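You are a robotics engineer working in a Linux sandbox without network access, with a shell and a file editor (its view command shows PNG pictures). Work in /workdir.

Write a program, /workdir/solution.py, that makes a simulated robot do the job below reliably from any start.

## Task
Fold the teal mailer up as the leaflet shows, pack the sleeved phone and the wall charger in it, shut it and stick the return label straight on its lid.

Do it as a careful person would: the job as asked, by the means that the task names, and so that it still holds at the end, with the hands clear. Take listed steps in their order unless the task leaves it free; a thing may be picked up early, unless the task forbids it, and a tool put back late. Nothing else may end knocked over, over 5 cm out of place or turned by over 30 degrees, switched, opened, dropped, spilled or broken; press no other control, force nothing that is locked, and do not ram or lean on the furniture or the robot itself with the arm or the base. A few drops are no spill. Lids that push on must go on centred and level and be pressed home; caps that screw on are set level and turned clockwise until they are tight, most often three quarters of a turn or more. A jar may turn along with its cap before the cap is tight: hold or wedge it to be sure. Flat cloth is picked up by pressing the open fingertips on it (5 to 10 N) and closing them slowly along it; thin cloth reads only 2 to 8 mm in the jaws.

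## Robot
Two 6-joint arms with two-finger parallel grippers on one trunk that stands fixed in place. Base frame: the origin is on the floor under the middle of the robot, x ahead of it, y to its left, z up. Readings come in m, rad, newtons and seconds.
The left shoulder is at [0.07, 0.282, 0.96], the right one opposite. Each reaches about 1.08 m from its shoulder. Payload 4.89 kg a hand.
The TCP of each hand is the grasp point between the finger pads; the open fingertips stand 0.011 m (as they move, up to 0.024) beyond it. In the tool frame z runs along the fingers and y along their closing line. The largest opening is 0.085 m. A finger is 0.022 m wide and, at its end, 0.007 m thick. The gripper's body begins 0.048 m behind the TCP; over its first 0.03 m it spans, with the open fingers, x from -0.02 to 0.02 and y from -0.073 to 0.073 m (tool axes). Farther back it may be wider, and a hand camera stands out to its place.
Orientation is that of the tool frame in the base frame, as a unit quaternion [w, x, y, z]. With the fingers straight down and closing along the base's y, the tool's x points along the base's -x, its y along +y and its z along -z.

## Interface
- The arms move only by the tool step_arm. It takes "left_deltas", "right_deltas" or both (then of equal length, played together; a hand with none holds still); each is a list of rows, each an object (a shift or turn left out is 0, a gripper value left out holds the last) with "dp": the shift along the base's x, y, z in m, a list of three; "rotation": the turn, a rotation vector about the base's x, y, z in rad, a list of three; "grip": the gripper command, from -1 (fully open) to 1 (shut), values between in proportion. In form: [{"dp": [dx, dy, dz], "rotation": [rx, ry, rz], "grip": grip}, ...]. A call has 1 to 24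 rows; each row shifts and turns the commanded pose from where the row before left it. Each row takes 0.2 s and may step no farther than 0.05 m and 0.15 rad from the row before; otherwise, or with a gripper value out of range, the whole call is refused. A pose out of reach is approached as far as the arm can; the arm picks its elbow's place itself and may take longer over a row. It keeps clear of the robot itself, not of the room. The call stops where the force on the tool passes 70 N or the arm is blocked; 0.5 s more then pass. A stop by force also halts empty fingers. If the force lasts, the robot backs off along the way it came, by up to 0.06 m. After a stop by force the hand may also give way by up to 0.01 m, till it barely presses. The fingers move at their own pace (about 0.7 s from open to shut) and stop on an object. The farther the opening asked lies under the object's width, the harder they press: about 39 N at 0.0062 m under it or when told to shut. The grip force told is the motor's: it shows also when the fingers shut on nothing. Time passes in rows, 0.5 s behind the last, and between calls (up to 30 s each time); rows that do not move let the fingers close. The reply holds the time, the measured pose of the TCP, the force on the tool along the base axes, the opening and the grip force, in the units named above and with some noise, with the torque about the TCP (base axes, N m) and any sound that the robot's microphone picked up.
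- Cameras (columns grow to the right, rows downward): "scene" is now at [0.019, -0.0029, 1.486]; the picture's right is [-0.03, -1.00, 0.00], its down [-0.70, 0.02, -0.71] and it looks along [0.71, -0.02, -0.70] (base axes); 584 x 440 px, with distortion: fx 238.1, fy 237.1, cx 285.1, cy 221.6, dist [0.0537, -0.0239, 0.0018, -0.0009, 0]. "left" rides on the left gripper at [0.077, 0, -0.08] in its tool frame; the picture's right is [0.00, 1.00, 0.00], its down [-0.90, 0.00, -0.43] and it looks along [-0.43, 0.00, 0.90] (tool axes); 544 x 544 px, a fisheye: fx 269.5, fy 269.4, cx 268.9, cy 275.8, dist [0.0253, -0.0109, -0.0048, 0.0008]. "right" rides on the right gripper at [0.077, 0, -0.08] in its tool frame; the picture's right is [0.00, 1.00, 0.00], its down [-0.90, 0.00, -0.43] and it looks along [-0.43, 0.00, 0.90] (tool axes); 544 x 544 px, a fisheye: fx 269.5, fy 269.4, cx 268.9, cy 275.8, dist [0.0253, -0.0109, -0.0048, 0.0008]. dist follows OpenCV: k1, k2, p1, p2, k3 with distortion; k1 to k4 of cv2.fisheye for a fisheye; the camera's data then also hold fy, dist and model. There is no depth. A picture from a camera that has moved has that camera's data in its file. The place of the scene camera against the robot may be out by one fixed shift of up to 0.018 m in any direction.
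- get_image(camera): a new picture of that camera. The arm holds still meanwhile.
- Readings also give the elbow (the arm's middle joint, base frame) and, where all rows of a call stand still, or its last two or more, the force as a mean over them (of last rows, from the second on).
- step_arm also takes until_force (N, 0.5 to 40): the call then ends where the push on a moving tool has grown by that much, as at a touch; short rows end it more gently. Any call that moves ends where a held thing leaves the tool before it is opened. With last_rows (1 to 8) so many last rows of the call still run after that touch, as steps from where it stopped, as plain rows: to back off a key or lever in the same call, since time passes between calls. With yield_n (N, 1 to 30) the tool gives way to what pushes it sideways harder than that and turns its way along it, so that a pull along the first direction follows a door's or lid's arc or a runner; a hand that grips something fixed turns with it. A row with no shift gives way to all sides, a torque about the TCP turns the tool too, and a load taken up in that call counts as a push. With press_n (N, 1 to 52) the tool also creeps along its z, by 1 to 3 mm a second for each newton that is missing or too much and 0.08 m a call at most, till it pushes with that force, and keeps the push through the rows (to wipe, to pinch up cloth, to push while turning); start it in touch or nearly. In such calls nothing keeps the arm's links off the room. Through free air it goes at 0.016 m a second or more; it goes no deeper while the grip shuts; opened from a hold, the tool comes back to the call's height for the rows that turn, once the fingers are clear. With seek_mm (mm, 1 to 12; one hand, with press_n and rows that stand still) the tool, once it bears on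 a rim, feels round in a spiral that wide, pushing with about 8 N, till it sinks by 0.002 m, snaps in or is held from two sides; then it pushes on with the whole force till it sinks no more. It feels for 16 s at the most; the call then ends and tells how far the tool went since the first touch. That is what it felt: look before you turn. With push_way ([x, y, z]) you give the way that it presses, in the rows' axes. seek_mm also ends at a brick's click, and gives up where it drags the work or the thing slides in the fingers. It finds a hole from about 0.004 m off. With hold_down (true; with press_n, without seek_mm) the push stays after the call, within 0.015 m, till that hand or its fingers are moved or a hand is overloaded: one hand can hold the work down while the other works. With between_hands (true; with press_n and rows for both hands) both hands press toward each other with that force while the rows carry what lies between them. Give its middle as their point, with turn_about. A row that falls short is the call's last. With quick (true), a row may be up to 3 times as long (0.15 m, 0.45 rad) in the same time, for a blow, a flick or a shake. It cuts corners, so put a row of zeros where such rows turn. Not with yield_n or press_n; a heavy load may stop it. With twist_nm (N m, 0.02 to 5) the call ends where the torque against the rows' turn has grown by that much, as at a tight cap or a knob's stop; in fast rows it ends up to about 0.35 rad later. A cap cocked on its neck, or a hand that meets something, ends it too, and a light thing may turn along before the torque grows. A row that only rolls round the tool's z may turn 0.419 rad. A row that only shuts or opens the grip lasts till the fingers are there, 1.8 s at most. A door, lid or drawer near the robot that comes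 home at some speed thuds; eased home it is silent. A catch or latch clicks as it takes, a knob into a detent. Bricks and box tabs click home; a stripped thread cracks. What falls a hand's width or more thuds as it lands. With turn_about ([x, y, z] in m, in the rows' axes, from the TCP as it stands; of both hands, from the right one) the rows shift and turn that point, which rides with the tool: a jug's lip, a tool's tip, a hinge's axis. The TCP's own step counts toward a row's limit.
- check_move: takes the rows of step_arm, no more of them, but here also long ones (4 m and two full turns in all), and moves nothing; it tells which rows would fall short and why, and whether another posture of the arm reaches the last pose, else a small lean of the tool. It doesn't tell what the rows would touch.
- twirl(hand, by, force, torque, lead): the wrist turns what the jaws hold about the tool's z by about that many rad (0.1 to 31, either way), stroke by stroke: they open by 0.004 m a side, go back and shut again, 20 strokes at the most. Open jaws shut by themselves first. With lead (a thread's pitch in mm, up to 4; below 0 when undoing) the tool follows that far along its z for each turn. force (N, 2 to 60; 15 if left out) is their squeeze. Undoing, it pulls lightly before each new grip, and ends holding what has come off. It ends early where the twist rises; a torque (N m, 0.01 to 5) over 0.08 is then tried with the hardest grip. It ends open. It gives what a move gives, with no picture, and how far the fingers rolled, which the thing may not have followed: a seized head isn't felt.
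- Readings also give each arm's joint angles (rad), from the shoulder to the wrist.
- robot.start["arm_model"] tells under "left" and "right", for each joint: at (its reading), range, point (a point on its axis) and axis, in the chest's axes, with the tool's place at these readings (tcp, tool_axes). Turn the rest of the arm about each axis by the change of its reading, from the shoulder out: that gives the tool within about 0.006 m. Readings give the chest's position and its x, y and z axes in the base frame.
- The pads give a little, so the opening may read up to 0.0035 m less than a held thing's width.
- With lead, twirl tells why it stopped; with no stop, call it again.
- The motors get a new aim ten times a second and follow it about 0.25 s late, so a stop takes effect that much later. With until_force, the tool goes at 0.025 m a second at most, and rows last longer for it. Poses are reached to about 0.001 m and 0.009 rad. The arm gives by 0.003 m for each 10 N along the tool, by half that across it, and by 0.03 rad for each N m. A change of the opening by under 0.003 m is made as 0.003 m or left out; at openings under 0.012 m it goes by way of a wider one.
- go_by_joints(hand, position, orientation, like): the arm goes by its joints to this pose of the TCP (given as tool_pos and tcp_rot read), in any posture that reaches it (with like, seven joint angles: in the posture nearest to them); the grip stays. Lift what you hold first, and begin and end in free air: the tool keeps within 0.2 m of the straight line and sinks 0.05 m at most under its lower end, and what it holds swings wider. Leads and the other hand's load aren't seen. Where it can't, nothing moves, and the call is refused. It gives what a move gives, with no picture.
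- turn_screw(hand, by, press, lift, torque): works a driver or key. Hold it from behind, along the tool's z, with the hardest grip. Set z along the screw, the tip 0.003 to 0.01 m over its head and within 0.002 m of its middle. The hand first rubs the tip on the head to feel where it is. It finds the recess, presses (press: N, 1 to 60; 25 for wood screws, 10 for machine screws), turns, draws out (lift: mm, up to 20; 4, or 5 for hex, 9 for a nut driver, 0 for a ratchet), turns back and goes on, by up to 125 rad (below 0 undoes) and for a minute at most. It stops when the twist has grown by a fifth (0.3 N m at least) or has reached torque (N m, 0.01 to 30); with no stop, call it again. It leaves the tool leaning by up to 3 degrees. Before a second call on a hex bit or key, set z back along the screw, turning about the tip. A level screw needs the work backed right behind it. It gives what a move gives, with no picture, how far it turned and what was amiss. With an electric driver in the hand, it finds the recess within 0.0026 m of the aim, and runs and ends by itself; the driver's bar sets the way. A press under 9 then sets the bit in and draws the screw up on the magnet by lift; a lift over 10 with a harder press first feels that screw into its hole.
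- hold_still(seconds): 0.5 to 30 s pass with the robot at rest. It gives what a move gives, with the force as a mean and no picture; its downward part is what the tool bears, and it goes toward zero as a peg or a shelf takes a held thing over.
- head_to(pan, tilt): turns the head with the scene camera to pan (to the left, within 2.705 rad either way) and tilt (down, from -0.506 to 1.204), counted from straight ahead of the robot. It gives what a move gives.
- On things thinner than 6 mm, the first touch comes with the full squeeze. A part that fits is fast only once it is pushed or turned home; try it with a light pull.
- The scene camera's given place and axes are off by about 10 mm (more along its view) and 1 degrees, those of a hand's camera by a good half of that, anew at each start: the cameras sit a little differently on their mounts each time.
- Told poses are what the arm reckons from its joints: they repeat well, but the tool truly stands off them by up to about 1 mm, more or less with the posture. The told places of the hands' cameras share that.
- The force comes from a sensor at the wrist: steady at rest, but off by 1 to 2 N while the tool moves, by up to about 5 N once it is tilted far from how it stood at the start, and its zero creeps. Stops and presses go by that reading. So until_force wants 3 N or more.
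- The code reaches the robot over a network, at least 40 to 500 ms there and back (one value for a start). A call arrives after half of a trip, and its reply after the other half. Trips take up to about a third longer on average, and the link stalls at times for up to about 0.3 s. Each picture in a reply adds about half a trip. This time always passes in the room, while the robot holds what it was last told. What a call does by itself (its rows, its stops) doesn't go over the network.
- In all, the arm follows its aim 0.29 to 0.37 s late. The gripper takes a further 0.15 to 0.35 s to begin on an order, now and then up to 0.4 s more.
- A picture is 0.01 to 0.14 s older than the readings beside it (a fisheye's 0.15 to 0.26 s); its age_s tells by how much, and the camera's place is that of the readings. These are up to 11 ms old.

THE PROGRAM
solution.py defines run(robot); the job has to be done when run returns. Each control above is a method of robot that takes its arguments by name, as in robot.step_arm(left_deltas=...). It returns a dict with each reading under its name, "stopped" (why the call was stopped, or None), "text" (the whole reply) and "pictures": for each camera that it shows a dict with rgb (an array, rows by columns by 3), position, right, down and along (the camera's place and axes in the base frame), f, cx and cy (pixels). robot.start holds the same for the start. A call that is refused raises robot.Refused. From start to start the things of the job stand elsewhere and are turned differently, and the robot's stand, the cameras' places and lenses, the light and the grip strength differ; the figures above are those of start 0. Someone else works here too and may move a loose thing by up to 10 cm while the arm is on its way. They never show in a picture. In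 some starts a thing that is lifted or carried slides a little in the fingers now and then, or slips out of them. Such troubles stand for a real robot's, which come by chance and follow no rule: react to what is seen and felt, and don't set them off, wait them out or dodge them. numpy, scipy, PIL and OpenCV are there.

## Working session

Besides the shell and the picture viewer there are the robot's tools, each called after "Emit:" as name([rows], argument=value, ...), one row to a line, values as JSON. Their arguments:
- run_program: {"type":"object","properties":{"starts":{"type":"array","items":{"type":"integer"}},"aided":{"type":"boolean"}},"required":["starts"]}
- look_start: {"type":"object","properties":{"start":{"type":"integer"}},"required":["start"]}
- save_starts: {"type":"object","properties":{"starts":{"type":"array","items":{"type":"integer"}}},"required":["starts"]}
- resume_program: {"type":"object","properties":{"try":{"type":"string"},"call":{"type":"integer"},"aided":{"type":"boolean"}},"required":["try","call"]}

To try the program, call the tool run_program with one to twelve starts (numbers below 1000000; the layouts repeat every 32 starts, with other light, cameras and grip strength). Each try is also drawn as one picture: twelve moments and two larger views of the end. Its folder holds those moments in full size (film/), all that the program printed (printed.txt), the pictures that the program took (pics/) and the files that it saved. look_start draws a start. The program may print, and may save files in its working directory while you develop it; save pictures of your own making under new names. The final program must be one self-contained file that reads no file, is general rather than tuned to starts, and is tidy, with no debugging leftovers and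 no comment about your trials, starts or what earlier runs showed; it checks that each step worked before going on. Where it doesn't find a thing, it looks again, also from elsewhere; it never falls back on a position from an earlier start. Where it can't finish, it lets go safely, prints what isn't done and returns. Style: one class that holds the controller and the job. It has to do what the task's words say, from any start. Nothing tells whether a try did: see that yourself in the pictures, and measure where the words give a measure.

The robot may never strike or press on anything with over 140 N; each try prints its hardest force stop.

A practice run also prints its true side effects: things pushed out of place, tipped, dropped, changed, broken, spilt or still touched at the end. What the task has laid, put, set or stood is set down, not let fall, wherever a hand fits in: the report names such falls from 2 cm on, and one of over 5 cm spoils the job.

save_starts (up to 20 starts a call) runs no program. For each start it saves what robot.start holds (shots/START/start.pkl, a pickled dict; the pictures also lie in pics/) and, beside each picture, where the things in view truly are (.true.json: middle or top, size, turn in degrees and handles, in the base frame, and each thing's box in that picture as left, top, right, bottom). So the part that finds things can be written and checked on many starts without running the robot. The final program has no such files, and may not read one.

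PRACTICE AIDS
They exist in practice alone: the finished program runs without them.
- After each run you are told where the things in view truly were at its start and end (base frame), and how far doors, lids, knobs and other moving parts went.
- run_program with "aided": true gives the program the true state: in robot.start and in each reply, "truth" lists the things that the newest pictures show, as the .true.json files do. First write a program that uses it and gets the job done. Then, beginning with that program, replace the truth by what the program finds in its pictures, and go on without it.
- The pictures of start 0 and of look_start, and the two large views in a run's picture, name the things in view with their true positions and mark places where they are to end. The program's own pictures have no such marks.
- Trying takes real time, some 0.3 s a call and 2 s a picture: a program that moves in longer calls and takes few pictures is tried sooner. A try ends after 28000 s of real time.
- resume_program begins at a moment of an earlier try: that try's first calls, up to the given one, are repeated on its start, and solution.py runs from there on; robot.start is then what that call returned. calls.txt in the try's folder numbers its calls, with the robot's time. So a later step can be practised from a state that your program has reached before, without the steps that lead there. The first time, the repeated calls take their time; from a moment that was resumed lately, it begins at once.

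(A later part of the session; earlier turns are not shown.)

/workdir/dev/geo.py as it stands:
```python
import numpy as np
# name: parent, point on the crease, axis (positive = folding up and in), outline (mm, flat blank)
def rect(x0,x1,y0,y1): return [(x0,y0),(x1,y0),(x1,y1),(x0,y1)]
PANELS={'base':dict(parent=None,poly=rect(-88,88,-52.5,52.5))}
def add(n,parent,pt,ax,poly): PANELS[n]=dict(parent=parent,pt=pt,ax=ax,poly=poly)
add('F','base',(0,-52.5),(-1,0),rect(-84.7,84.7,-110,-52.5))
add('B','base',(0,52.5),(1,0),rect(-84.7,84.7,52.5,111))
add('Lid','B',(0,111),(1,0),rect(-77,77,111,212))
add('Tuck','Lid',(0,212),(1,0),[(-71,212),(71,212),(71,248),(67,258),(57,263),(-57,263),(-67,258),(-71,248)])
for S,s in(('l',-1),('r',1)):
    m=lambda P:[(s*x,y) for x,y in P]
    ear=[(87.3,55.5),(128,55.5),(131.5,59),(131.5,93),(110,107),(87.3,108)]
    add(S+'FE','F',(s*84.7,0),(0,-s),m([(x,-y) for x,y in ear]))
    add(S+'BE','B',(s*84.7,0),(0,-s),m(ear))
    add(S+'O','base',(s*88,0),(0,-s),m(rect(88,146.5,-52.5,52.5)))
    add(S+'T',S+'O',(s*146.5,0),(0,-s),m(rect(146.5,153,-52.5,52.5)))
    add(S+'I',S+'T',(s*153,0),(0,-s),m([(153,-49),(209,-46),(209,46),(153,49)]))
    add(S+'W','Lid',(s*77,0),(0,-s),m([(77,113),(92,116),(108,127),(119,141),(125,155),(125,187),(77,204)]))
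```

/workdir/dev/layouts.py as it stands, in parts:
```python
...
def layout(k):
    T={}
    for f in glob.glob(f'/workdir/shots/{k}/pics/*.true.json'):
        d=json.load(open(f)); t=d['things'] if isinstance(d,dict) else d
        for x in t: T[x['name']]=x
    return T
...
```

View /workdir/v/a.png

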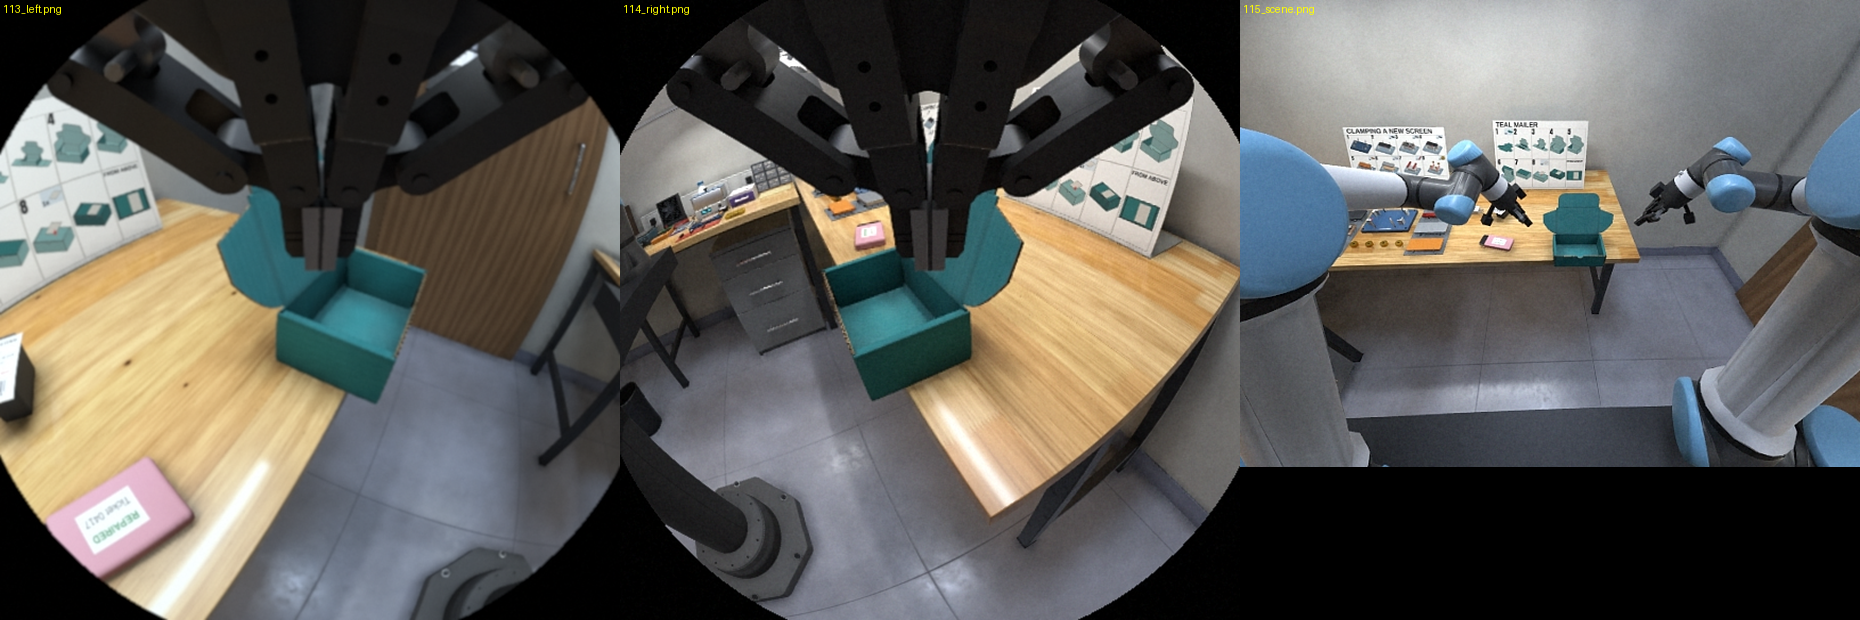

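```bash
cd /workdir; cat dev/lsim.py
```

```text
"""A local stand-in for the simulated robot: floating compliant grippers, the blank with plastic creases."""
import numpy as np, mujoco, pickle, copy, cv2, sys, os
sys.path.insert(0,'/workdir/dev')
from scipy.spatial.transform import Rotation as Rot
from geo import PANELS
from kin import ik
import cam as camlib
from layouts import layout
H=('left','right'); ZT=0.74; ROOT=0.13
LONG={'F':'front wall','B':'back wall','Lid':'lid','Tuck':'tuck flap'}
for s_,S_ in (('left','l'),('right','r')):
    for a_,b_ in (('front ear','FE'),('back ear','BE'),('outer wall','O'),('wall top','T'),('inner wall','I'),('lid wing','W')): LONG[S_+b_]=s_+' '+a_
CLEN=dict(F=169,B=169,Lid=154,Tuck=142,FE=53,BE=53,O=105,T=105,I=98,W=90)
def fm(a): return ' '.join('%.5f'%x for x in np.ravel(a))
def build(L):
    meshes=[]
    def mesh(n,V): meshes.append(f'<mesh name="{n}" vertex="{fm(np.array(V)/1000)}"/>'); return n
    def prism(n,poly,z0,z1): return mesh(n,[(x,y,z) for x,y in poly for z in(z0,z1)])
    def panel(n,org):
        p=PANELS[n]; o=np.array(p.get('pt',(0,0)),float); out=''
        poly=np.array(p['poly'],float)
        g=f'<geom name="c_{n}" class="card" type="mesh" mesh="{prism("m"+n,poly-o,-1.5,1.5)}"/>'
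        if n=='base' or n[-1] in 'OT' or n in('F','B','Lid'):
            c=(poly.min(0)+poly.max(0))/2-o; h=(poly.max(0)-poly.min(0))/2
            g=f'<geom name="c_{n}" class="card" type="box" pos="{fm([*c/1000,0])}" size="{fm([*h/1000,.0015])}"/>'
        kids=''.join(panel(k,o) for k,q in PANELS.items() if q['parent']==n)
        if n=='base': return f'<body name="base" pos="{fm([*L["box"][:2],ZT+.0015])}" euler="0 0 {L["box"][2]}"><freejoint/>{g}{kids}</body>'
        rng='-10 125' if n[-1] in 'TI' else '-100 162' if n in('F','B') else '-100 178'
        return f'<body name="{n}" pos="{fm([*(o-org)/1000,0])}"><joint name="j{n}" axis="{p["ax"][0]} {p["ax"][1]} 0" stiffness="1" damping="0.002" frictionloss="{0.03*CLEN.get(n,CLEN.get(n[1:]))/169}" solreffriction="0.002 1" solimpfriction="0.999 0.9999 0.001" armature="2e-5" range="{rng}"/>{g}{kids}</body>'
    def hand(h):
        out=f'<body name="{h}" gravcomp="1"><inertial pos="0 0 0" mass="1" diaginertia="0.004 0.004 0.004"/>'
        for i,a in enumerate(('1 0 0','0 1 0','0 0 1')): out+=f'<joint name="{h}s{i}" type="slide" axis="{a}" stiffness="2200" damping="250"/>'
        out+=f'<joint name="{h}b" type="ball" stiffness="33" damping="3"/><body name="{h}tcp" pos="0 0 {ROOT}" gravcomp="1">'
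        out+=f'<geom name="{h}_palm" class="g" type="box" pos="0 0 -.063" size=".019 .025 .015"/><geom name="{h}_body" class="g" type="cylinder" pos="0 0 -.112" size=".0385 .034"/><geom name="{h}_wrist" class="g" type="cylinder" pos="0 0 -.22" size=".042 .075"/>'
        out+=f'<geom name="{h}_cam" class="g" type="box" pos=".079 0 -.086" size=".014 .018 .014" group="1"/><geom name="{h}_bracket" class="g" type="box" pos=".055 0 -.11" size=".025 .012 .012" group="1"/>'
        for k,e in(('a',0),('b',180)):
            J=np.array([0,50.2,-33.5])
            fol=mesh(h+k+'fol',np.array([(s*x,y,z) for s in(1,-1) for x,y,z in((11.1,47,6),(11.1,51,5),(11.5,56.5,-6),(13.5,73.2,-40),(13.5,68,-45),(13.5,46,-37),(12,46,-26))])-J)
            out+=f'''<body euler="0 0 {e}" gravcomp="1"><body pos="0 .0132 -.0775" gravcomp="1"><joint name="{h}{k}1" class="f" range="0 45.6"/><geom name="{h}_link{k}" class="g" type="box" pos="0 .0185 .022" euler="-40.06 0 0" size=".0195 .005 .033"/>
            <body pos="0 .037 .044" gravcomp="1"><joint name="{h}{k}2" class="f"/><geom name="{h}_pad{k}" class="g" type="box" pos="0 -.00445 .025" size=".0105 .00325 .018" friction="0.9"/><geom name="{h}_fol{k}" class="g" type="mesh" mesh="{fol}"/></body></body>
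            <body pos="0 .0306 -.0835" gravcomp="1"><joint name="{h}{k}3" class="f"/><geom name="{h}_outer{k}" class="g" type="capsule" fromto="0 .0315 -.0038 0 .0376 .0435" size=".007"/><geom name="{h}_drv{k}" class="g" type="capsule" fromto="0 0 0 0 .0315 -.0038" size=".008"/></body></body>'''
        return out+'</body></body>'
    eq=''.join(f'<joint joint1="{h}{a}" joint2="{h}a1" polycoef="0 {c} 0 0 0" solref="0.003 1" solimp=".99 .999 .001"/>' for h in H for a,c in(('a2',-1),('a3',1),('b1',1),('b2',-1),('b3',1)))
    ex,ey=L['edge']
    def item(n,size,m,c): return f'<body name="{n}" pos="{fm([*L[n][:2],ZT+size[2]/2])}" euler="0 0 {L[n][2]}"><freejoint/><geom name="{n}" type="box" size="{fm(np.array(size)/2)}" mass="{m}" rgba="{c} 1" contype="8" conaffinity="15"/></body>'
    bodies=panel('base',None)+hand('left').replace('class="g"','class="g" contype="2" conaffinity="13"')+hand('right').replace('class="g"','class="g" contype="4" conaffinity="11"')
    return f'''<mujoco><option timestep="0.001" integrator="implicitfast" cone="elliptic" impratio="10"><flag multiccd="enable"/></option>
    <default><geom solref="0.004 1" solimp=".95 .99 .001" friction="0.45" contype="1" conaffinity="15"/>
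    <default class="card"><geom density="170" rgba=".2 .55 .55 1" friction="0.35"/></default><default class="g"><geom mass="0.02" rgba=".15 .15 .16 1" friction="0.35"/></default>
    <default class="f"><joint axis="1 0 0" armature="0.002" damping="0.05"/></default></default>
    <asset>{"".join(meshes)}</asset><worldbody><geom name="table" type="box" pos="{fm([ex+.3,ey+.8,ZT-.015])}" size=".3 .8 .015" rgba=".85 .68 .4 1"/>
    <geom name="floor" type="box" pos="0 0 -.1" size="4 4 .1" rgba=".45 .45 .52 1"/>
    <geom name="leaflet" type="box" pos="{fm([ex+.4875,ey+.355,.88])}" euler="0 20.5 0" size=".002 .2125 .15" rgba=".95 .95 .95 1"/>
    <geom name="block" type="box" pos="{fm([*L['block'][:2],ZT+.026])}" euler="0 0 {L['block'][2]}" size=".02 .033 .026" rgba=".2 .2 .25 1"/>
    {bodies}{item('phone',(.126,.059,.017),.2,'.8 .5 .6')}{item('charger',(.064,.036,.022),.05,'.95 .95 .95')}</worldbody>
    <equality>{eq}</equality><actuator>{"".join(f'<position name="{h}" joint="{h}a1" kp="120" kv="2" forcerange="-4.4 4.4"/>' for h in H)}</actuator></mujoco>'''
def q_of_w(w): return np.radians(40.06)-np.arcsin((w/2-0.0055)/0.0575)
def w_of_q(q): return 2*(0.0055+0.0575*np.sin(np.radians(40.06)-q))
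def segdist(a,b,c,d):
    t=np.linspace(0,1,12)[:,None]; P=a+(b-a)*t; e=d-c; u=np.clip((P-c)@e/(e@e),0,1)[:,None]; return np.linalg.norm(P-c-u*e,axis=1).min()
LIM=np.array([[-2.97,2.97],[-1.66,1.95],[.035,2.86],[-1.15,4.76],[-2.97,2.97],[-3.05,3.05]])
class Refused(Exception): pass
class Robot:
    Refused=Refused
    def __init__(s,k=0,setf=1.0,box=None,camerr=0,seed=0):
        T=layout(k); pad=T.get('orange silicone pad',{'centre':[0.707,0.423]})['centre']
        g=lambda n:[*T[n]['centre'][:2],T[n]['yaw']]
        lb=g('return label'); a=np.radians(lb[2]); blk=[lb[0]-np.sin(a)*.0175,lb[1]+np.cos(a)*.0175,lb[2]]
        s.L=dict(edge=(pad[0]-.077,pad[1]-.8),box=box or g('teal mailer'),phone=g('sleeved phone'),charger=g('wall charger'),block=blk,label=lb)
        s.m=m=mujoco.MjModel.from_xml_string(build(s.L)); s.d=mujoco.MjData(m); s.setf=setf
        s.st=pickle.load(open(f'/workdir/shots/{k}/start.pkl','rb'))
        s.names=[n for n in PANELS if n!='base']; s.jid=np.array([m.joint('j'+n).id for n in s.names]); s.qa=m.jnt_qposadr[s.jid]
        s.len=np.array([CLEN.get(n,CLEN.get(n[1:])) for n in s.names])/169; s.tm=np.zeros(len(s.names)); s.c=s.tm+.54; s.t0=s.tm*0
        s.p={};s.R={};s.w={};s.wa={};s.worst={};s.touch={};s.film=[];s.film_dt=None;s.next_film=0;s.latched={}
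        for h in H:
            q=s.st[h+'_tcp_rot']; s.p[h]=np.array(s.st[h+'_tool_pos']); s.R[h]=Rot.from_quat([*q[1:],q[0]]).as_matrix(); s.w[h]=s.wa[h]=.085
            s.aim(h,s.p[h],s.R[h]); a=m.joint(h+'s0').qposadr[0]; s.d.qpos[a:a+7]=m.qpos_spring[a:a+7]
        rng=np.random.default_rng(seed); s.cerr={h:(rng.normal(size=3)*.003*camerr,rng.normal(size=3)*.005*camerr) for h in H+('scene',)}
        s.pictures=False; s.tick(5); s.start=s.reply(None); s.start['arm_model']=s.st['arm_model']; s.start['pictures']=s.st['pictures']
    def aim(s,h,p,R):
        a=s.m.joint(h+'s0').qposadr[0]; q=Rot.from_matrix(R).as_quat(); s.m.qpos_spring[a:a+7]=[*(p-R[:,2]*ROOT),q[3],*q[:3]]
    def tick(s,n=1):
        m,d=s.m,s.d
        for i in range(n):
            th=np.degrees(d.qpos[s.qa]); rev=np.sign(th)!=np.sign(s.t0+1e-9)
            s.tm=np.maximum(s.tm,np.abs(th)); on=np.abs(th)>s.tm-8; s.c+=on*(.62-s.c)*.02/2.5
            full=np.maximum(s.c*s.setf*(np.abs(th)-10)-12,0)*np.sign(th); sb=np.maximum(s.tm-np.maximum(s.c*s.setf*(s.tm-10)-12,0),10)
            s.t0=np.where((np.abs(full)>np.abs(s.t0))&(np.abs(th)>=s.tm-8),full,s.t0); s.t0=np.clip(s.t0,th-sb,th+sb)
            m.jnt_stiffness[s.jid]=s.len*np.interp(s.tm,[10,45,130],[.14,.19,.17])/np.radians(sb); m.qpos_spring[s.qa]=np.radians(s.t0)
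            for S in 'lr':
                i3=[s.names.index(S+x) for x in 'OTI']
                if abs(th[i3[0]]-90)<4 and th[i3[1]]+th[i3[2]]>176 and S not in s.latched: s.latched[S]=d.time; s.sound=True
                if S in s.latched: m.jnt_stiffness[s.jid[i3]]=8; m.qpos_spring[s.qa[i3]]=np.pi/2
            for j,h in enumerate(H):
                s.wa[h]+=np.clip(s.w[h]-s.wa[h],-.0024,.0024); d.ctrl[j]=q_of_w(s.wa[h])+(.05 if s.wa[h]<1e-4 else 0)
            mujoco.mj_step(m,d,nstep=20)
            for c in range(d.ncon):
                a,b=sorted((m.geom(d.contact.geom1[c]).name,m.geom(d.contact.geom2[c]).name),key=lambda x:not x.startswith(H)) if int(d.time*50)%3==0 else ('','')
                if a.startswith(H):
                    f=np.zeros(6); mujoco.mj_contactForce(m,d,c,f); k=(a.rstrip('ab') if 'cam' not in a else a,b.rstrip('ab') if b.startswith(H) else b); s.touch[k]=max(s.touch.get(k,0),f[0])
            if s.film_dt and d.time>=s.next_film: s.film.append((d.time,d.qpos.copy())); s.next_film=d.time+s.film_dt
    def pose(s,h): b=s.d.body(h+'tcp'); return b.xpos.copy(),b.xmat.reshape(3,3).copy()
    def force(s,h):
        j=s.m.joint(h+'s0'); a=j.qposadr[0]; v=j.dofadr[0]; return s.d.qfrc_constraint[v:v+3].copy()
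    def check(s):
        caps={}
        for h in H:
            p,R=s.p[h],s.R[h]; q,L,k=ik(h,p,R); q[3]=(q[3]+1.3)%(2*np.pi)-1.3
            def note(n,v): s.worst[n]=max(s.worst.get(n,-9),v)
            note(h+' stretch',L); note(h+' limit',np.max(np.maximum(LIM[:,0]-q,q-LIM[:,1]))); note(h+' sing',abs(np.cos(q[4])))
            note(h+' trunk',.22-min(k['w1'][0],k['w1b'][0],k['w2'][0]))
            caps[h]=[(k['elbow']+k['l']*.127,k['w1'],.045),(k['w1'],k['w1b']-k['l']*.02,.05),(k['w1b'],k['w2'],.05),(k['w2']-R[:,2]*.02,p-R[:,2]*.1,.043)]
            for a,b,r in caps[h]:
                P=a+(b-a)*np.linspace(0,1,8)[:,None]; note(h+' table',-(np.hypot(np.maximum(s.L['edge'][0]-P[:,0],0),np.maximum(P[:,2]-ZT,0))-r).min())
        note('arms',-min(segdist(a,b,c,d)-r-t for a,b,r in caps['left'] for c,d,t in caps['right']))
    def report(s):
        w=s.worst; bad=[f'{k} {v:.2f}' for k,v in w.items() if v>(.985 if 'stretch' in k else .95 if 'sing' in k else -.08 if 'limit' in k else -.015)]
        out=' '.join(f'{a[0]}.{a.split("_")[1]}-{b[2:] if b[:2]=="c_" else b}:{f:.0f}' for (a,b),f in s.touch.items() if f>.05)+(' !! '+', '.join(bad) if bad else ''); s.worst={}; s.touch={}; return out
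    def angles(s): return dict(zip(s.names,np.degrees(s.d.qpos[s.qa])))
    def truth(s):
        out=[]
        for n,b in(('teal mailer','base'),('sleeved phone','phone'),('wall charger','charger')):
            B=s.d.body(b); R=B.xmat.reshape(3,3); out.append(dict(name=n,centre=list(B.xpos),yaw=np.degrees(np.arctan2(R[1,0],R[0,0])),tilt=np.degrees(np.arccos(min(1,R[2,2])))))
        out.append(dict(name='return label',centre=[*s.L['label'][:2],.7925],yaw=s.L['label'][2]))
        out.append(dict(name='orange silicone pad',centre=[s.L['edge'][0]+.077,s.L['edge'][1]+.8,.753],yaw=-90))
        return dict(things=out+[dict(name='teal mailer '+LONG[n],now=a) for n,a in s.angles().items()])
    def reply(s,stopped):
        r=dict(stopped=stopped,text=stopped or '',clock=s.d.time,truth=s.truth())
        if getattr(s,'sound',0): r['text']+='\nsound: a click'; s.sound=False
        for h in H:
            p,R=s.pose(h); q=Rot.from_matrix(R).as_quat(); r[h+'_tool_pos']=p; r[h+'_tcp_rot']=np.array([q[3],*q[:3]]); r[h+'_contact_force']=s.force(h)
            r[h+'_opening']=max(0,w_of_q(s.d.joint(h+'a1').qpos[0])); r[h+'_finger_force']=abs(s.d.actuator(h).force[0])/.113; r[h+'_moment']=np.zeros(3)
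            j=ik(h,p,R)[0]; r[h+'_joint angles']=np.insert(j,2,0)
        return r
    def step_arm(s,left_deltas=None,right_deltas=None,until_force=None,quick=False):
        rows={h:r for h,r in zip(H,(left_deltas,right_deltas)) if r is not None}; n=len(next(iter(rows.values()))); k=3 if quick else 1
        if not 1<=n<=24 or any(len(r)!=n for r in rows.values()): raise Refused('row count')
        for r in rows.values():
            for x in r:
                if np.linalg.norm(x.get('dp',0))>.05*k+1e-9 or np.linalg.norm(x.get('rotation',0))>.15*k+1e-9 or abs(x.get('grip',0))>1: raise Refused('row too long')
        s.tick(5); f0={h:s.force(h) for h in H}; stopped=None
        for i in range(n):
            st={h:(s.p[h].copy(),s.R[h].copy(),np.array(r[i].get('dp',[0,0,0.])),np.array(r[i].get('rotation',[0,0,0.]))) for h,r in rows.items()}; N=10
            for h,r in rows.items():
                if 'grip' in r[i]:
                    s.w[h]=(1-r[i]['grip'])/2*.085
                    if not st[h][2].any() and not st[h][3].any(): N=max(N,int(abs(s.w[h]-s.wa[h])/.0024)+10)
                if until_force: N=max(N,int(np.linalg.norm(st[h][2])/.025/.02))
            for j in range(1,N+1):
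                for h,(p,R,dp,dr) in st.items():
                    s.p[h]=p+dp*j/N; s.R[h]=Rot.from_rotvec(dr*j/N).as_matrix()@R; s.aim(h,s.p[h],s.R[h])
                s.tick()
                for h,(p,R,dp,dr) in st.items():
                    if np.linalg.norm(s.force(h))>70: stopped='the force on the tool passed 70 N'
                    if until_force and dp.any() and -(s.force(h)-f0[h])@dp/np.linalg.norm(dp)>until_force: stopped='touch: the push has grown'
                if stopped: break
            s.check()
            if stopped: break
        s.tick(25); return s.reply(stopped)
    def hold_still(s,seconds): s.tick(int(seconds/.02)+5); return s.reply(None)
    def render(s,pos,dirs,group=None,maxd=5):
        n=len(dirs); gid=np.zeros(n,np.int32); dist=np.zeros(n); nor=np.zeros(3*n)
        mujoco.mj_multiRay(s.m,s.d,np.array(pos,float),np.ascontiguousarray(dirs).ravel(),group,1,-1,gid,dist,nor,n,maxd)
        nor=nor.reshape(-1,3); sh=.62+.3*nor[:,2]-.14*nor[:,0]+.08*nor[:,1]
        return np.where(gid[:,None]<0,.6,s.m.geom_rgba[gid,:3]*(sh[:,None]+.15))*255,gid,dist
    def get_image(s,camera):
        s.tick(10); c=dict(s.st['pictures'][camera])
        if camera!='scene':
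            p,R=s.pose(camera); c.update(position=p+R@[.077,0,-.08],right=R@[0,1,0.],down=R@[-.9024,0,-.431],along=R@[-.431,0,.9024])
        if s.pictures:
            dp,dr=s.cerr[camera]; A=np.column_stack([c['right'],c['down'],c['along']]); A2=A@Rot.from_rotvec(dr).as_matrix()
            t=dict(c,position=c['position']+A@dp,right=A2[:,0],down=A2[:,1],along=A2[:,2]); h,w=c['rgb'].shape[:2]
            uv=np.stack(np.meshgrid(np.arange(w),np.arange(h)),-1).reshape(-1,2); rgb=s.render(t['position'],camlib.ray(t,uv),np.array([1,0,1,1,1,1],np.uint8))[0]
            c['rgb']=cv2.GaussianBlur(np.clip(rgb,0,255).reshape(h,w,3).astype(np.uint8),(0,0),.7)
        return dict(pictures={camera:c},truth=s.truth(),text='')
    def view(s,az=-60,el=35,dist=.75,size=330,at=None,fov=.36):
        B=s.d.body('base'); at=B.xpos+[0,0,.06] if at is None else at; a,e=np.radians([az,el])
        f=np.array([np.cos(a)*np.cos(e),-np.sin(a)*np.cos(e),-np.sin(e)]); r=np.cross(f,[0,0,1]); r/=np.linalg.norm(r); u=np.cross(f,r)
        g=np.linspace(-fov,fov,size); X,Y=np.meshgrid(g,g*.8); D=f+X[...,None]*r+Y[...,None]*u; D=D[np.linspace(0,size-1,int(size*.8)).astype(int)]; D/=np.linalg.norm(D,axis=-1,keepdims=True)
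        rgb,gid,dist=s.render(at-f*dist,D.reshape(-1,3)); rgb=rgb.reshape(*D.shape); gid=gid.reshape(D.shape[:2])
        dark=s.m.geom_rgba[gid,0]<.16; rgb[dark]*=2.4
        ed=(gid!=np.roll(gid,1,0))|(gid!=np.roll(gid,1,1)); rgb[ed]*=.45; return np.clip(rgb,0,255).astype(np.uint8)
    def sheet(s,path,frames=None,n=12,cols=4,views=((-35,30),),**kw):
        fr=frames or [s.film[i] for i in np.linspace(0,len(s.film)-1,min(n,len(s.film))).astype(int)]; keep=s.d.qpos.copy(); ims=[]
        for t,q in fr:
            s.d.qpos[:]=q; mujoco.mj_kinematics(s.m,s.d); mujoco.mj_comPos(s.m,s.d)
            for az,el in views:
                im=s.view(az,el,**kw); cv2.putText(im,str(t) if isinstance(t,str) else '%.1f'%t,(3,14),0,.5,(255,0,0),1); ims.append(im)
        s.d.qpos[:]=keep; mujoco.mj_forward(s.m,s.d); ims+=[ims[0]*0]*(-len(ims)%cols)
        cv2.imwrite(path,np.vstack([np.hstack(ims[i:i+cols]) for i in range(0,len(ims),cols)])[...,::-1])
    def save(s,path):
        pickle.dump(dict({k:getattr(s,k) for k in('tm','c','t0','p','R','w','wa','latched')},qpos=s.d.qpos.copy(),time=s.d.time),open(path,'wb'))
    def load(s,path):
        k=pickle.load(open(path,'rb')); s.d.qpos[:]=k.pop('qpos'); s.d.time=k.pop('time'); s.__dict__.update(k)
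        for h in H: s.aim(h,s.p[h],s.R[h])
        s.tick(3); s.start=dict(s.start,**s.reply(None))
if __name__=='__main__':
    import time
    r=Robot(0); t=time.time()
    r.step_arm(right_deltas=[dict(dp=[.015,.015,-.025],grip=1)]*10); print(time.time()-t,r.d.time,r.reply(None)['right_opening'],r.report())
    r.sheet('/workdir/v/a.png',[(0,r.d.qpos.copy())],views=((-35,30),(0,20),(60,40),(0,89)),size=450); print(time.time()-t)
```

```bash
cd /workdir/dev; cat layouts.py; cat cam.py; python3 - <<'E'
from layouts import layout
import numpy as np, json
for k in range(32):
    T=layout(k); o=[]
    for n in('sleeved phone','wall charger','return label'):
        if n not in T: o.append('%30s'%'-'); continue
        c=np.array(T[n]['centre'])*1000; d=c[:2]-[60,420]; h=np.degrees(np.arctan2(d[1],d[0]))
        o.append('%5.0f %4.0f r=%4.0f yaw %4.0f rel %4.0f'%(c[0],c[1],np.hypot(*d),T[n]['yaw'],(T[n]['yaw']-h+90)%180-90))
    print(k,' | '.join(o))
T=layout(0)
for n in('sleeved phone','wall charger','return label','teal mailer inside'): print(T[n])
E
```

```text
import json,glob,numpy as np,pickle
def layout(k):
    T={}
    for f in glob.glob(f'/workdir/shots/{k}/pics/*.true.json'):
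        d=json.load(open(f)); t=d['things'] if isinstance(d,dict) else d
        for x in t: T[x['name']]=x
    return T
if __name__=='__main__':
    import cv2
    from geo import PANELS
    ims=[]
    for k in range(32):
        T=layout(k); pad=T.get('orange silicone pad',{}).get('centre')
        if pad is None: print(k,'no pad',list(T)); pad=[0.707,0.423]
        ex=pad[0]-0.077; ey=pad[1]-0.80
        f=lambda n:'%5.0f %5.0f %4.0f'%((T[n]['centre'][0]-ex)*1000,(T[n]['centre'][1]-ey)*1000,T[n]['yaw']) if n in T else '   ?   '
        print('%2d edge %.2f right %.3f |'%(k,ex,ey),' | '.join(f(n) for n in('teal mailer','sleeved phone','wall charger','return label')))
        im=np.full((230,300,3),255,np.uint8); P=lambda p:np.int32(np.stack([(0.75-(p[...,1]-ey))*360,(0.5-(p[...,0]-ex))*360],-1))
        cv2.rectangle(im,tuple(P(np.array([ex,ey]))),tuple(P(np.array([ex+0.435,ey+0.73]))),(200,220,240),-1)
        def put(n,polys,c):
            if n not in T: return
            a=np.radians(T[n]['yaw']);R=np.array([[np.cos(a),-np.sin(a)],[np.sin(a),np.cos(a)]])
            for q in polys: cv2.fillPoly(im,[P(np.array(q)/1000@R.T+T[n]['centre'][:2])],c)
        rect=lambda a,b:[[(-a,-b),(a,-b),(a,b),(-a,b)]]
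        put('teal mailer',[p['poly'] for p in PANELS.values()],(140,140,40)); put('sleeved phone',rect(63,30),(150,100,230)); put('wall charger',rect(32,18),(0,0,0)); put('return label',rect(30,42),(0,0,255))
        cv2.line(im,tuple(P(np.array([ex-0.1,0]))),tuple(P(np.array([ex,0]))),(0,0,0),2)
        cv2.putText(im,'%d e%.2f'%(k,ex),(2,14),0,0.5,(0,0,0)); ims.append(im)
    ims+=[ims[0]*0]*4
    cv2.imwrite('/workdir/v/a.png',np.vstack([np.hstack(ims[i:i+6]) for i in range(0,36,6)]))
import numpy as np, json, cv2
from PIL import Image
def load(path):
    c=json.load(open(path[:-4]+'.json')); c['rgb']=np.array(Image.open(path).convert('RGB'))
    for k in('position','right','down','along','dist'): c[k]=np.array(c[k],float)
    return c
def project(c,P):
    d=np.asarray(P,float)-c['position']
    x=d@c['right'];y=d@c['down'];z=d@c['along']; k=c['dist']
    if c['model']=='fisheye':
        r=np.hypot(x,y)+1e-12; t=np.arctan2(r,z); t2=t*t
        s=t*(1+t2*(k[0]+t2*(k[1]+t2*(k[2]+t2*k[3]))))/r
        u,v=x*s,y*s
        u=np.where(t>1.3,1e3,u)
    else:
        z=np.maximum(z,1e-3);x=x/z;y=y/z;r2=x*x+y*y;s=1+r2*(k[0]+r2*(k[1]+r2*k[4]))
        u=x*s+2*k[2]*x*y+k[3]*(r2+2*x*x); v=y*s+k[2]*(r2+2*y*y)+2*k[3]*x*y
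        u=np.where(r2>3,1e3,u)
    return np.stack([c['f']*u+c['cx'],c['fy']*v+c['cy']],-1)
def ray(c,uv):
    uv=np.asarray(uv,float); u=(uv[...,0]-c['cx'])/c['f']; v=(uv[...,1]-c['cy'])/c['fy']; k=c['dist']
    if c['model']=='fisheye':
        rd=np.hypot(u,v)+1e-12; t=rd.copy()
        for i in range(10):
            t2=t*t; t=rd/(1+t2*(k[0]+t2*(k[1]+t2*(k[2]+t2*k[3]))))
        x,y,z=u/rd*np.sin(t),v/rd*np.sin(t),np.cos(t)
    else:
        x,y=u.copy(),v.copy()
        for i in range(10):
            r2=x*x+y*y;s=1+r2*(k[0]+r2*(k[1]+r2*k[4]))
            x,y=(u-2*k[2]*x*y-k[3]*(r2+2*x*x))/s,(v-k[2]*(r2+2*y*y)-2*k[3]*x*y)/s
        z=np.ones_like(x)
    d=x[...,None]*c['right']+y[...,None]*c['down']+z[...,None]*c['along']
    return d/np.linalg.norm(d,axis=-1,keepdims=True)
def onplane(c,uv,z):
    d=ray(c,uv); return c['position']+d*((z-c['position'][2])/d[...,2])[...,None]
def rect(c,o,ex,ey,xr,yr,res):
    xs=np.arange(xr[0],xr[1],res); ys=np.arange(yr[1],yr[0],-res)
    X,Y=np.meshgrid(xs,ys); P=np.array(o)+X[...,None]*np.array(ex)+Y[...,None]*np.array(ey)
    uv=project(c,P).astype(np.float32)
    return cv2.remap(c['rgb'],uv[...,0],uv[...,1],cv2.INTER_CUBIC)
def tri(obs):
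    A=np.zeros((3,3));b=np.zeros(3)
    for c,uv in obs:
        d=ray(c,np.array(uv,float));M=np.eye(3)-np.outer(d,d);A+=M;b+=M@c['position']
    return np.linalg.solve(A,b)
0   713  157 r= 704 yaw   75 rel  -83 |   907  265 r= 861 yaw  -97 rel  -87 |   878  150 r= 861 yaw -120 rel   78
1   760  109 r= 766 yaw  169 rel   13 |   877  192 r= 848 yaw   -4 rel   12 |   887  109 r= 884 yaw -124 rel   77
2   918   81 r= 923 yaw -174 rel   28 |   864 -115 r= 966 yaw  -73 rel  -39 |   833   -7 r= 883 yaw -101 rel  -72
3   686  223 r= 656 yaw  -85 rel  -68 |   978  270 r= 930 yaw -154 rel   35 |   968  191 r= 936 yaw -110 rel   84
4   740  230 r= 706 yaw   22 rel   38 |   869  108 r= 867 yaw  152 rel   -7 |   873  246 r= 831 yaw -110 rel   82
5   803  147 r= 792 yaw  -35 rel  -15 |   957  114 r= 948 yaw -109 rel   90 |   922   10 r= 955 yaw  -88 rel  -63
6   735  158 r= 724 yaw   82 rel  -77 |   824  205 r= 794 yaw  -64 rel  -48 |   946   58 r= 957 yaw -119 rel   83
7   701  245 r= 664 yaw  107 rel  -58 |   940  275 r= 892 yaw -149 rel   40 |   879  191 r= 850 yaw -103 rel  -87
8   810   65 r= 830 yaw -161 rel   44 |   975   13 r=1001 yaw   94 rel  -62 |   871  -57 r= 941 yaw  -62 rel  -32
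9   770  152 r= 759 yaw  166 rel    7 |   879  -48 r= 943 yaw  -63 rel  -33 |   991  126 r= 976 yaw  -72 rel  -54
10   674  112 r= 687 yaw    3 rel   30 |   890  201 r= 858 yaw  -31 rel  -16 |   777  154 r= 765 yaw  -77 rel  -57
11   742   60 r= 771 yaw -107 rel  -79 |  1011    3 r=1038 yaw  -74 rel  -50 |   865   62 r= 881 yaw  -61 rel  -37
12   754  195 r= 730 yaw   70 rel   88 |   876  130 r= 866 yaw  -40 rel  -20 |   913   30 r= 938 yaw -129 rel   76
13   785   72 r= 804 yaw  159 rel    5 |   836  189 r= 810 yaw   11 rel   28 |   952   99 r= 948 yaw  -79 rel  -59
14   817  190 r= 791 yaw   93 rel  -70 |   748   62 r= 776 yaw  -50 rel  -23 |   850   45 r= 874 yaw -105 rel  -80
15   807   95 r= 815 yaw  100 rel  -56 |   954  200 r= 921 yaw  -15 rel   -1 |   926   67 r= 935 yaw  -98 rel  -76
16   921   29 r= 946 yaw -177 rel   27 |   820  188 r= 795 yaw  -94 rel  -77 |  1048   85 r=1043 yaw -121 rel   78
17   687  127 r= 692 yaw   61 rel   86 |   640    6 r= 713 yaw   12 rel   48 |   902   62 r= 915 yaw  -84 rel  -61
18   896  200 r= 864 yaw -102 rel  -87 |   805  202 r= 776 yaw   78 rel  -86 |   981  125 r= 967 yaw  -82 rel  -64
19   770  132 r= 766 yaw  179 rel   21 |   901  -61 r= 969 yaw   70 rel  -80 |   912   48 r= 930 yaw -119 rel   85
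20   815   67 r= 833 yaw  -31 rel   -6 |   989  163 r= 964 yaw   -1 rel   14 |   971   78 r= 973 yaw  -99 rel  -78
21   793  202 r= 765 yaw   55 rel   72 |   792   79 r= 808 yaw   18 rel   43 |   914  110 r= 909 yaw  -73 rel  -53
22   867  255 r= 824 yaw  177 rel    9 |   692  226 r= 661 yaw   79 rel  -84 |   899  132 r= 887 yaw  -78 rel  -59
23   688  129 r= 692 yaw -169 rel   36 |   865  163 r= 845 yaw   60 rel   78 |   906   47 r= 925 yaw -117 rel   87
24   731   51 r= 766 yaw  -61 rel  -32 |   980   88 r= 978 yaw   26 rel   46 |   891  -11 r= 936 yaw -115 rel  -88
25   730  293 r= 682 yaw -124 rel   67 |   877  228 r= 839 yaw -168 rel   25 |   881  336 r= 825 yaw  -94 rel  -88
26   676  165 r= 667 yaw -158 rel   44 |   824  163 r= 806 yaw  163 rel    2 |   892   70 r= 903 yaw -126 rel   77
27   729  244 r= 692 yaw  -13 rel    2 |  1044  226 r=1003 yaw  -71 rel  -60 |   876  149 r= 860 yaw  -62 rel  -44
28   676  245 r= 640 yaw  -94 rel  -78 |   833  211 r= 801 yaw   30 rel   45 |   933  135 r= 918 yaw -117 rel   81
29   720  170 r= 706 yaw   92 rel  -67 |   650  117 r= 663 yaw  -99 rel  -72 |   872  231 r= 834 yaw -118 rel   75
30   677  180 r= 662 yaw   50 rel   71 |   843  198 r= 814 yaw  -37 rel  -21 |   870   98 r= 872 yaw  -98 rel  -76
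31   682   49 r= 724 yaw  -71 rel  -40 |   721  183 r= 702 yaw    0 rel   20 |   920   59 r= 933 yaw  -83 rel  -60
{'name': 'sleeved phone', 'centre': [0.713, 0.157, 0.748], 'size': [0.126, 0.059, 0.017], 'yaw': 75.0, 'tilt': 0, 'foot_top_z': [0.74, 0.757], 'box': [127, 227, 203, 278]}
{'name': 'wall charger', 'centre': [0.907, 0.265, 0.751], 'size': [0.064, 0.036, 0.022], 'yaw': -97.0, 'tilt': 0, 'foot_top_z': [0.74, 0.762], 'box': [219, 341, 254, 364]}
{'name': 'return label', 'centre': [0.878, 0.15, 0.793], 'size': [0.06, 0.085, 0.0], 'yaw': -120.0, 'tilt': 0, 'foot_top_z': [0.792, 0.793], 'box': [164, 331, 193, 374]}
{'name': 'teal mailer inside', 'top': [0.763, -0.111, 0.743], 'size': [0.132, 0.078], 'yaw': -109.0}
```

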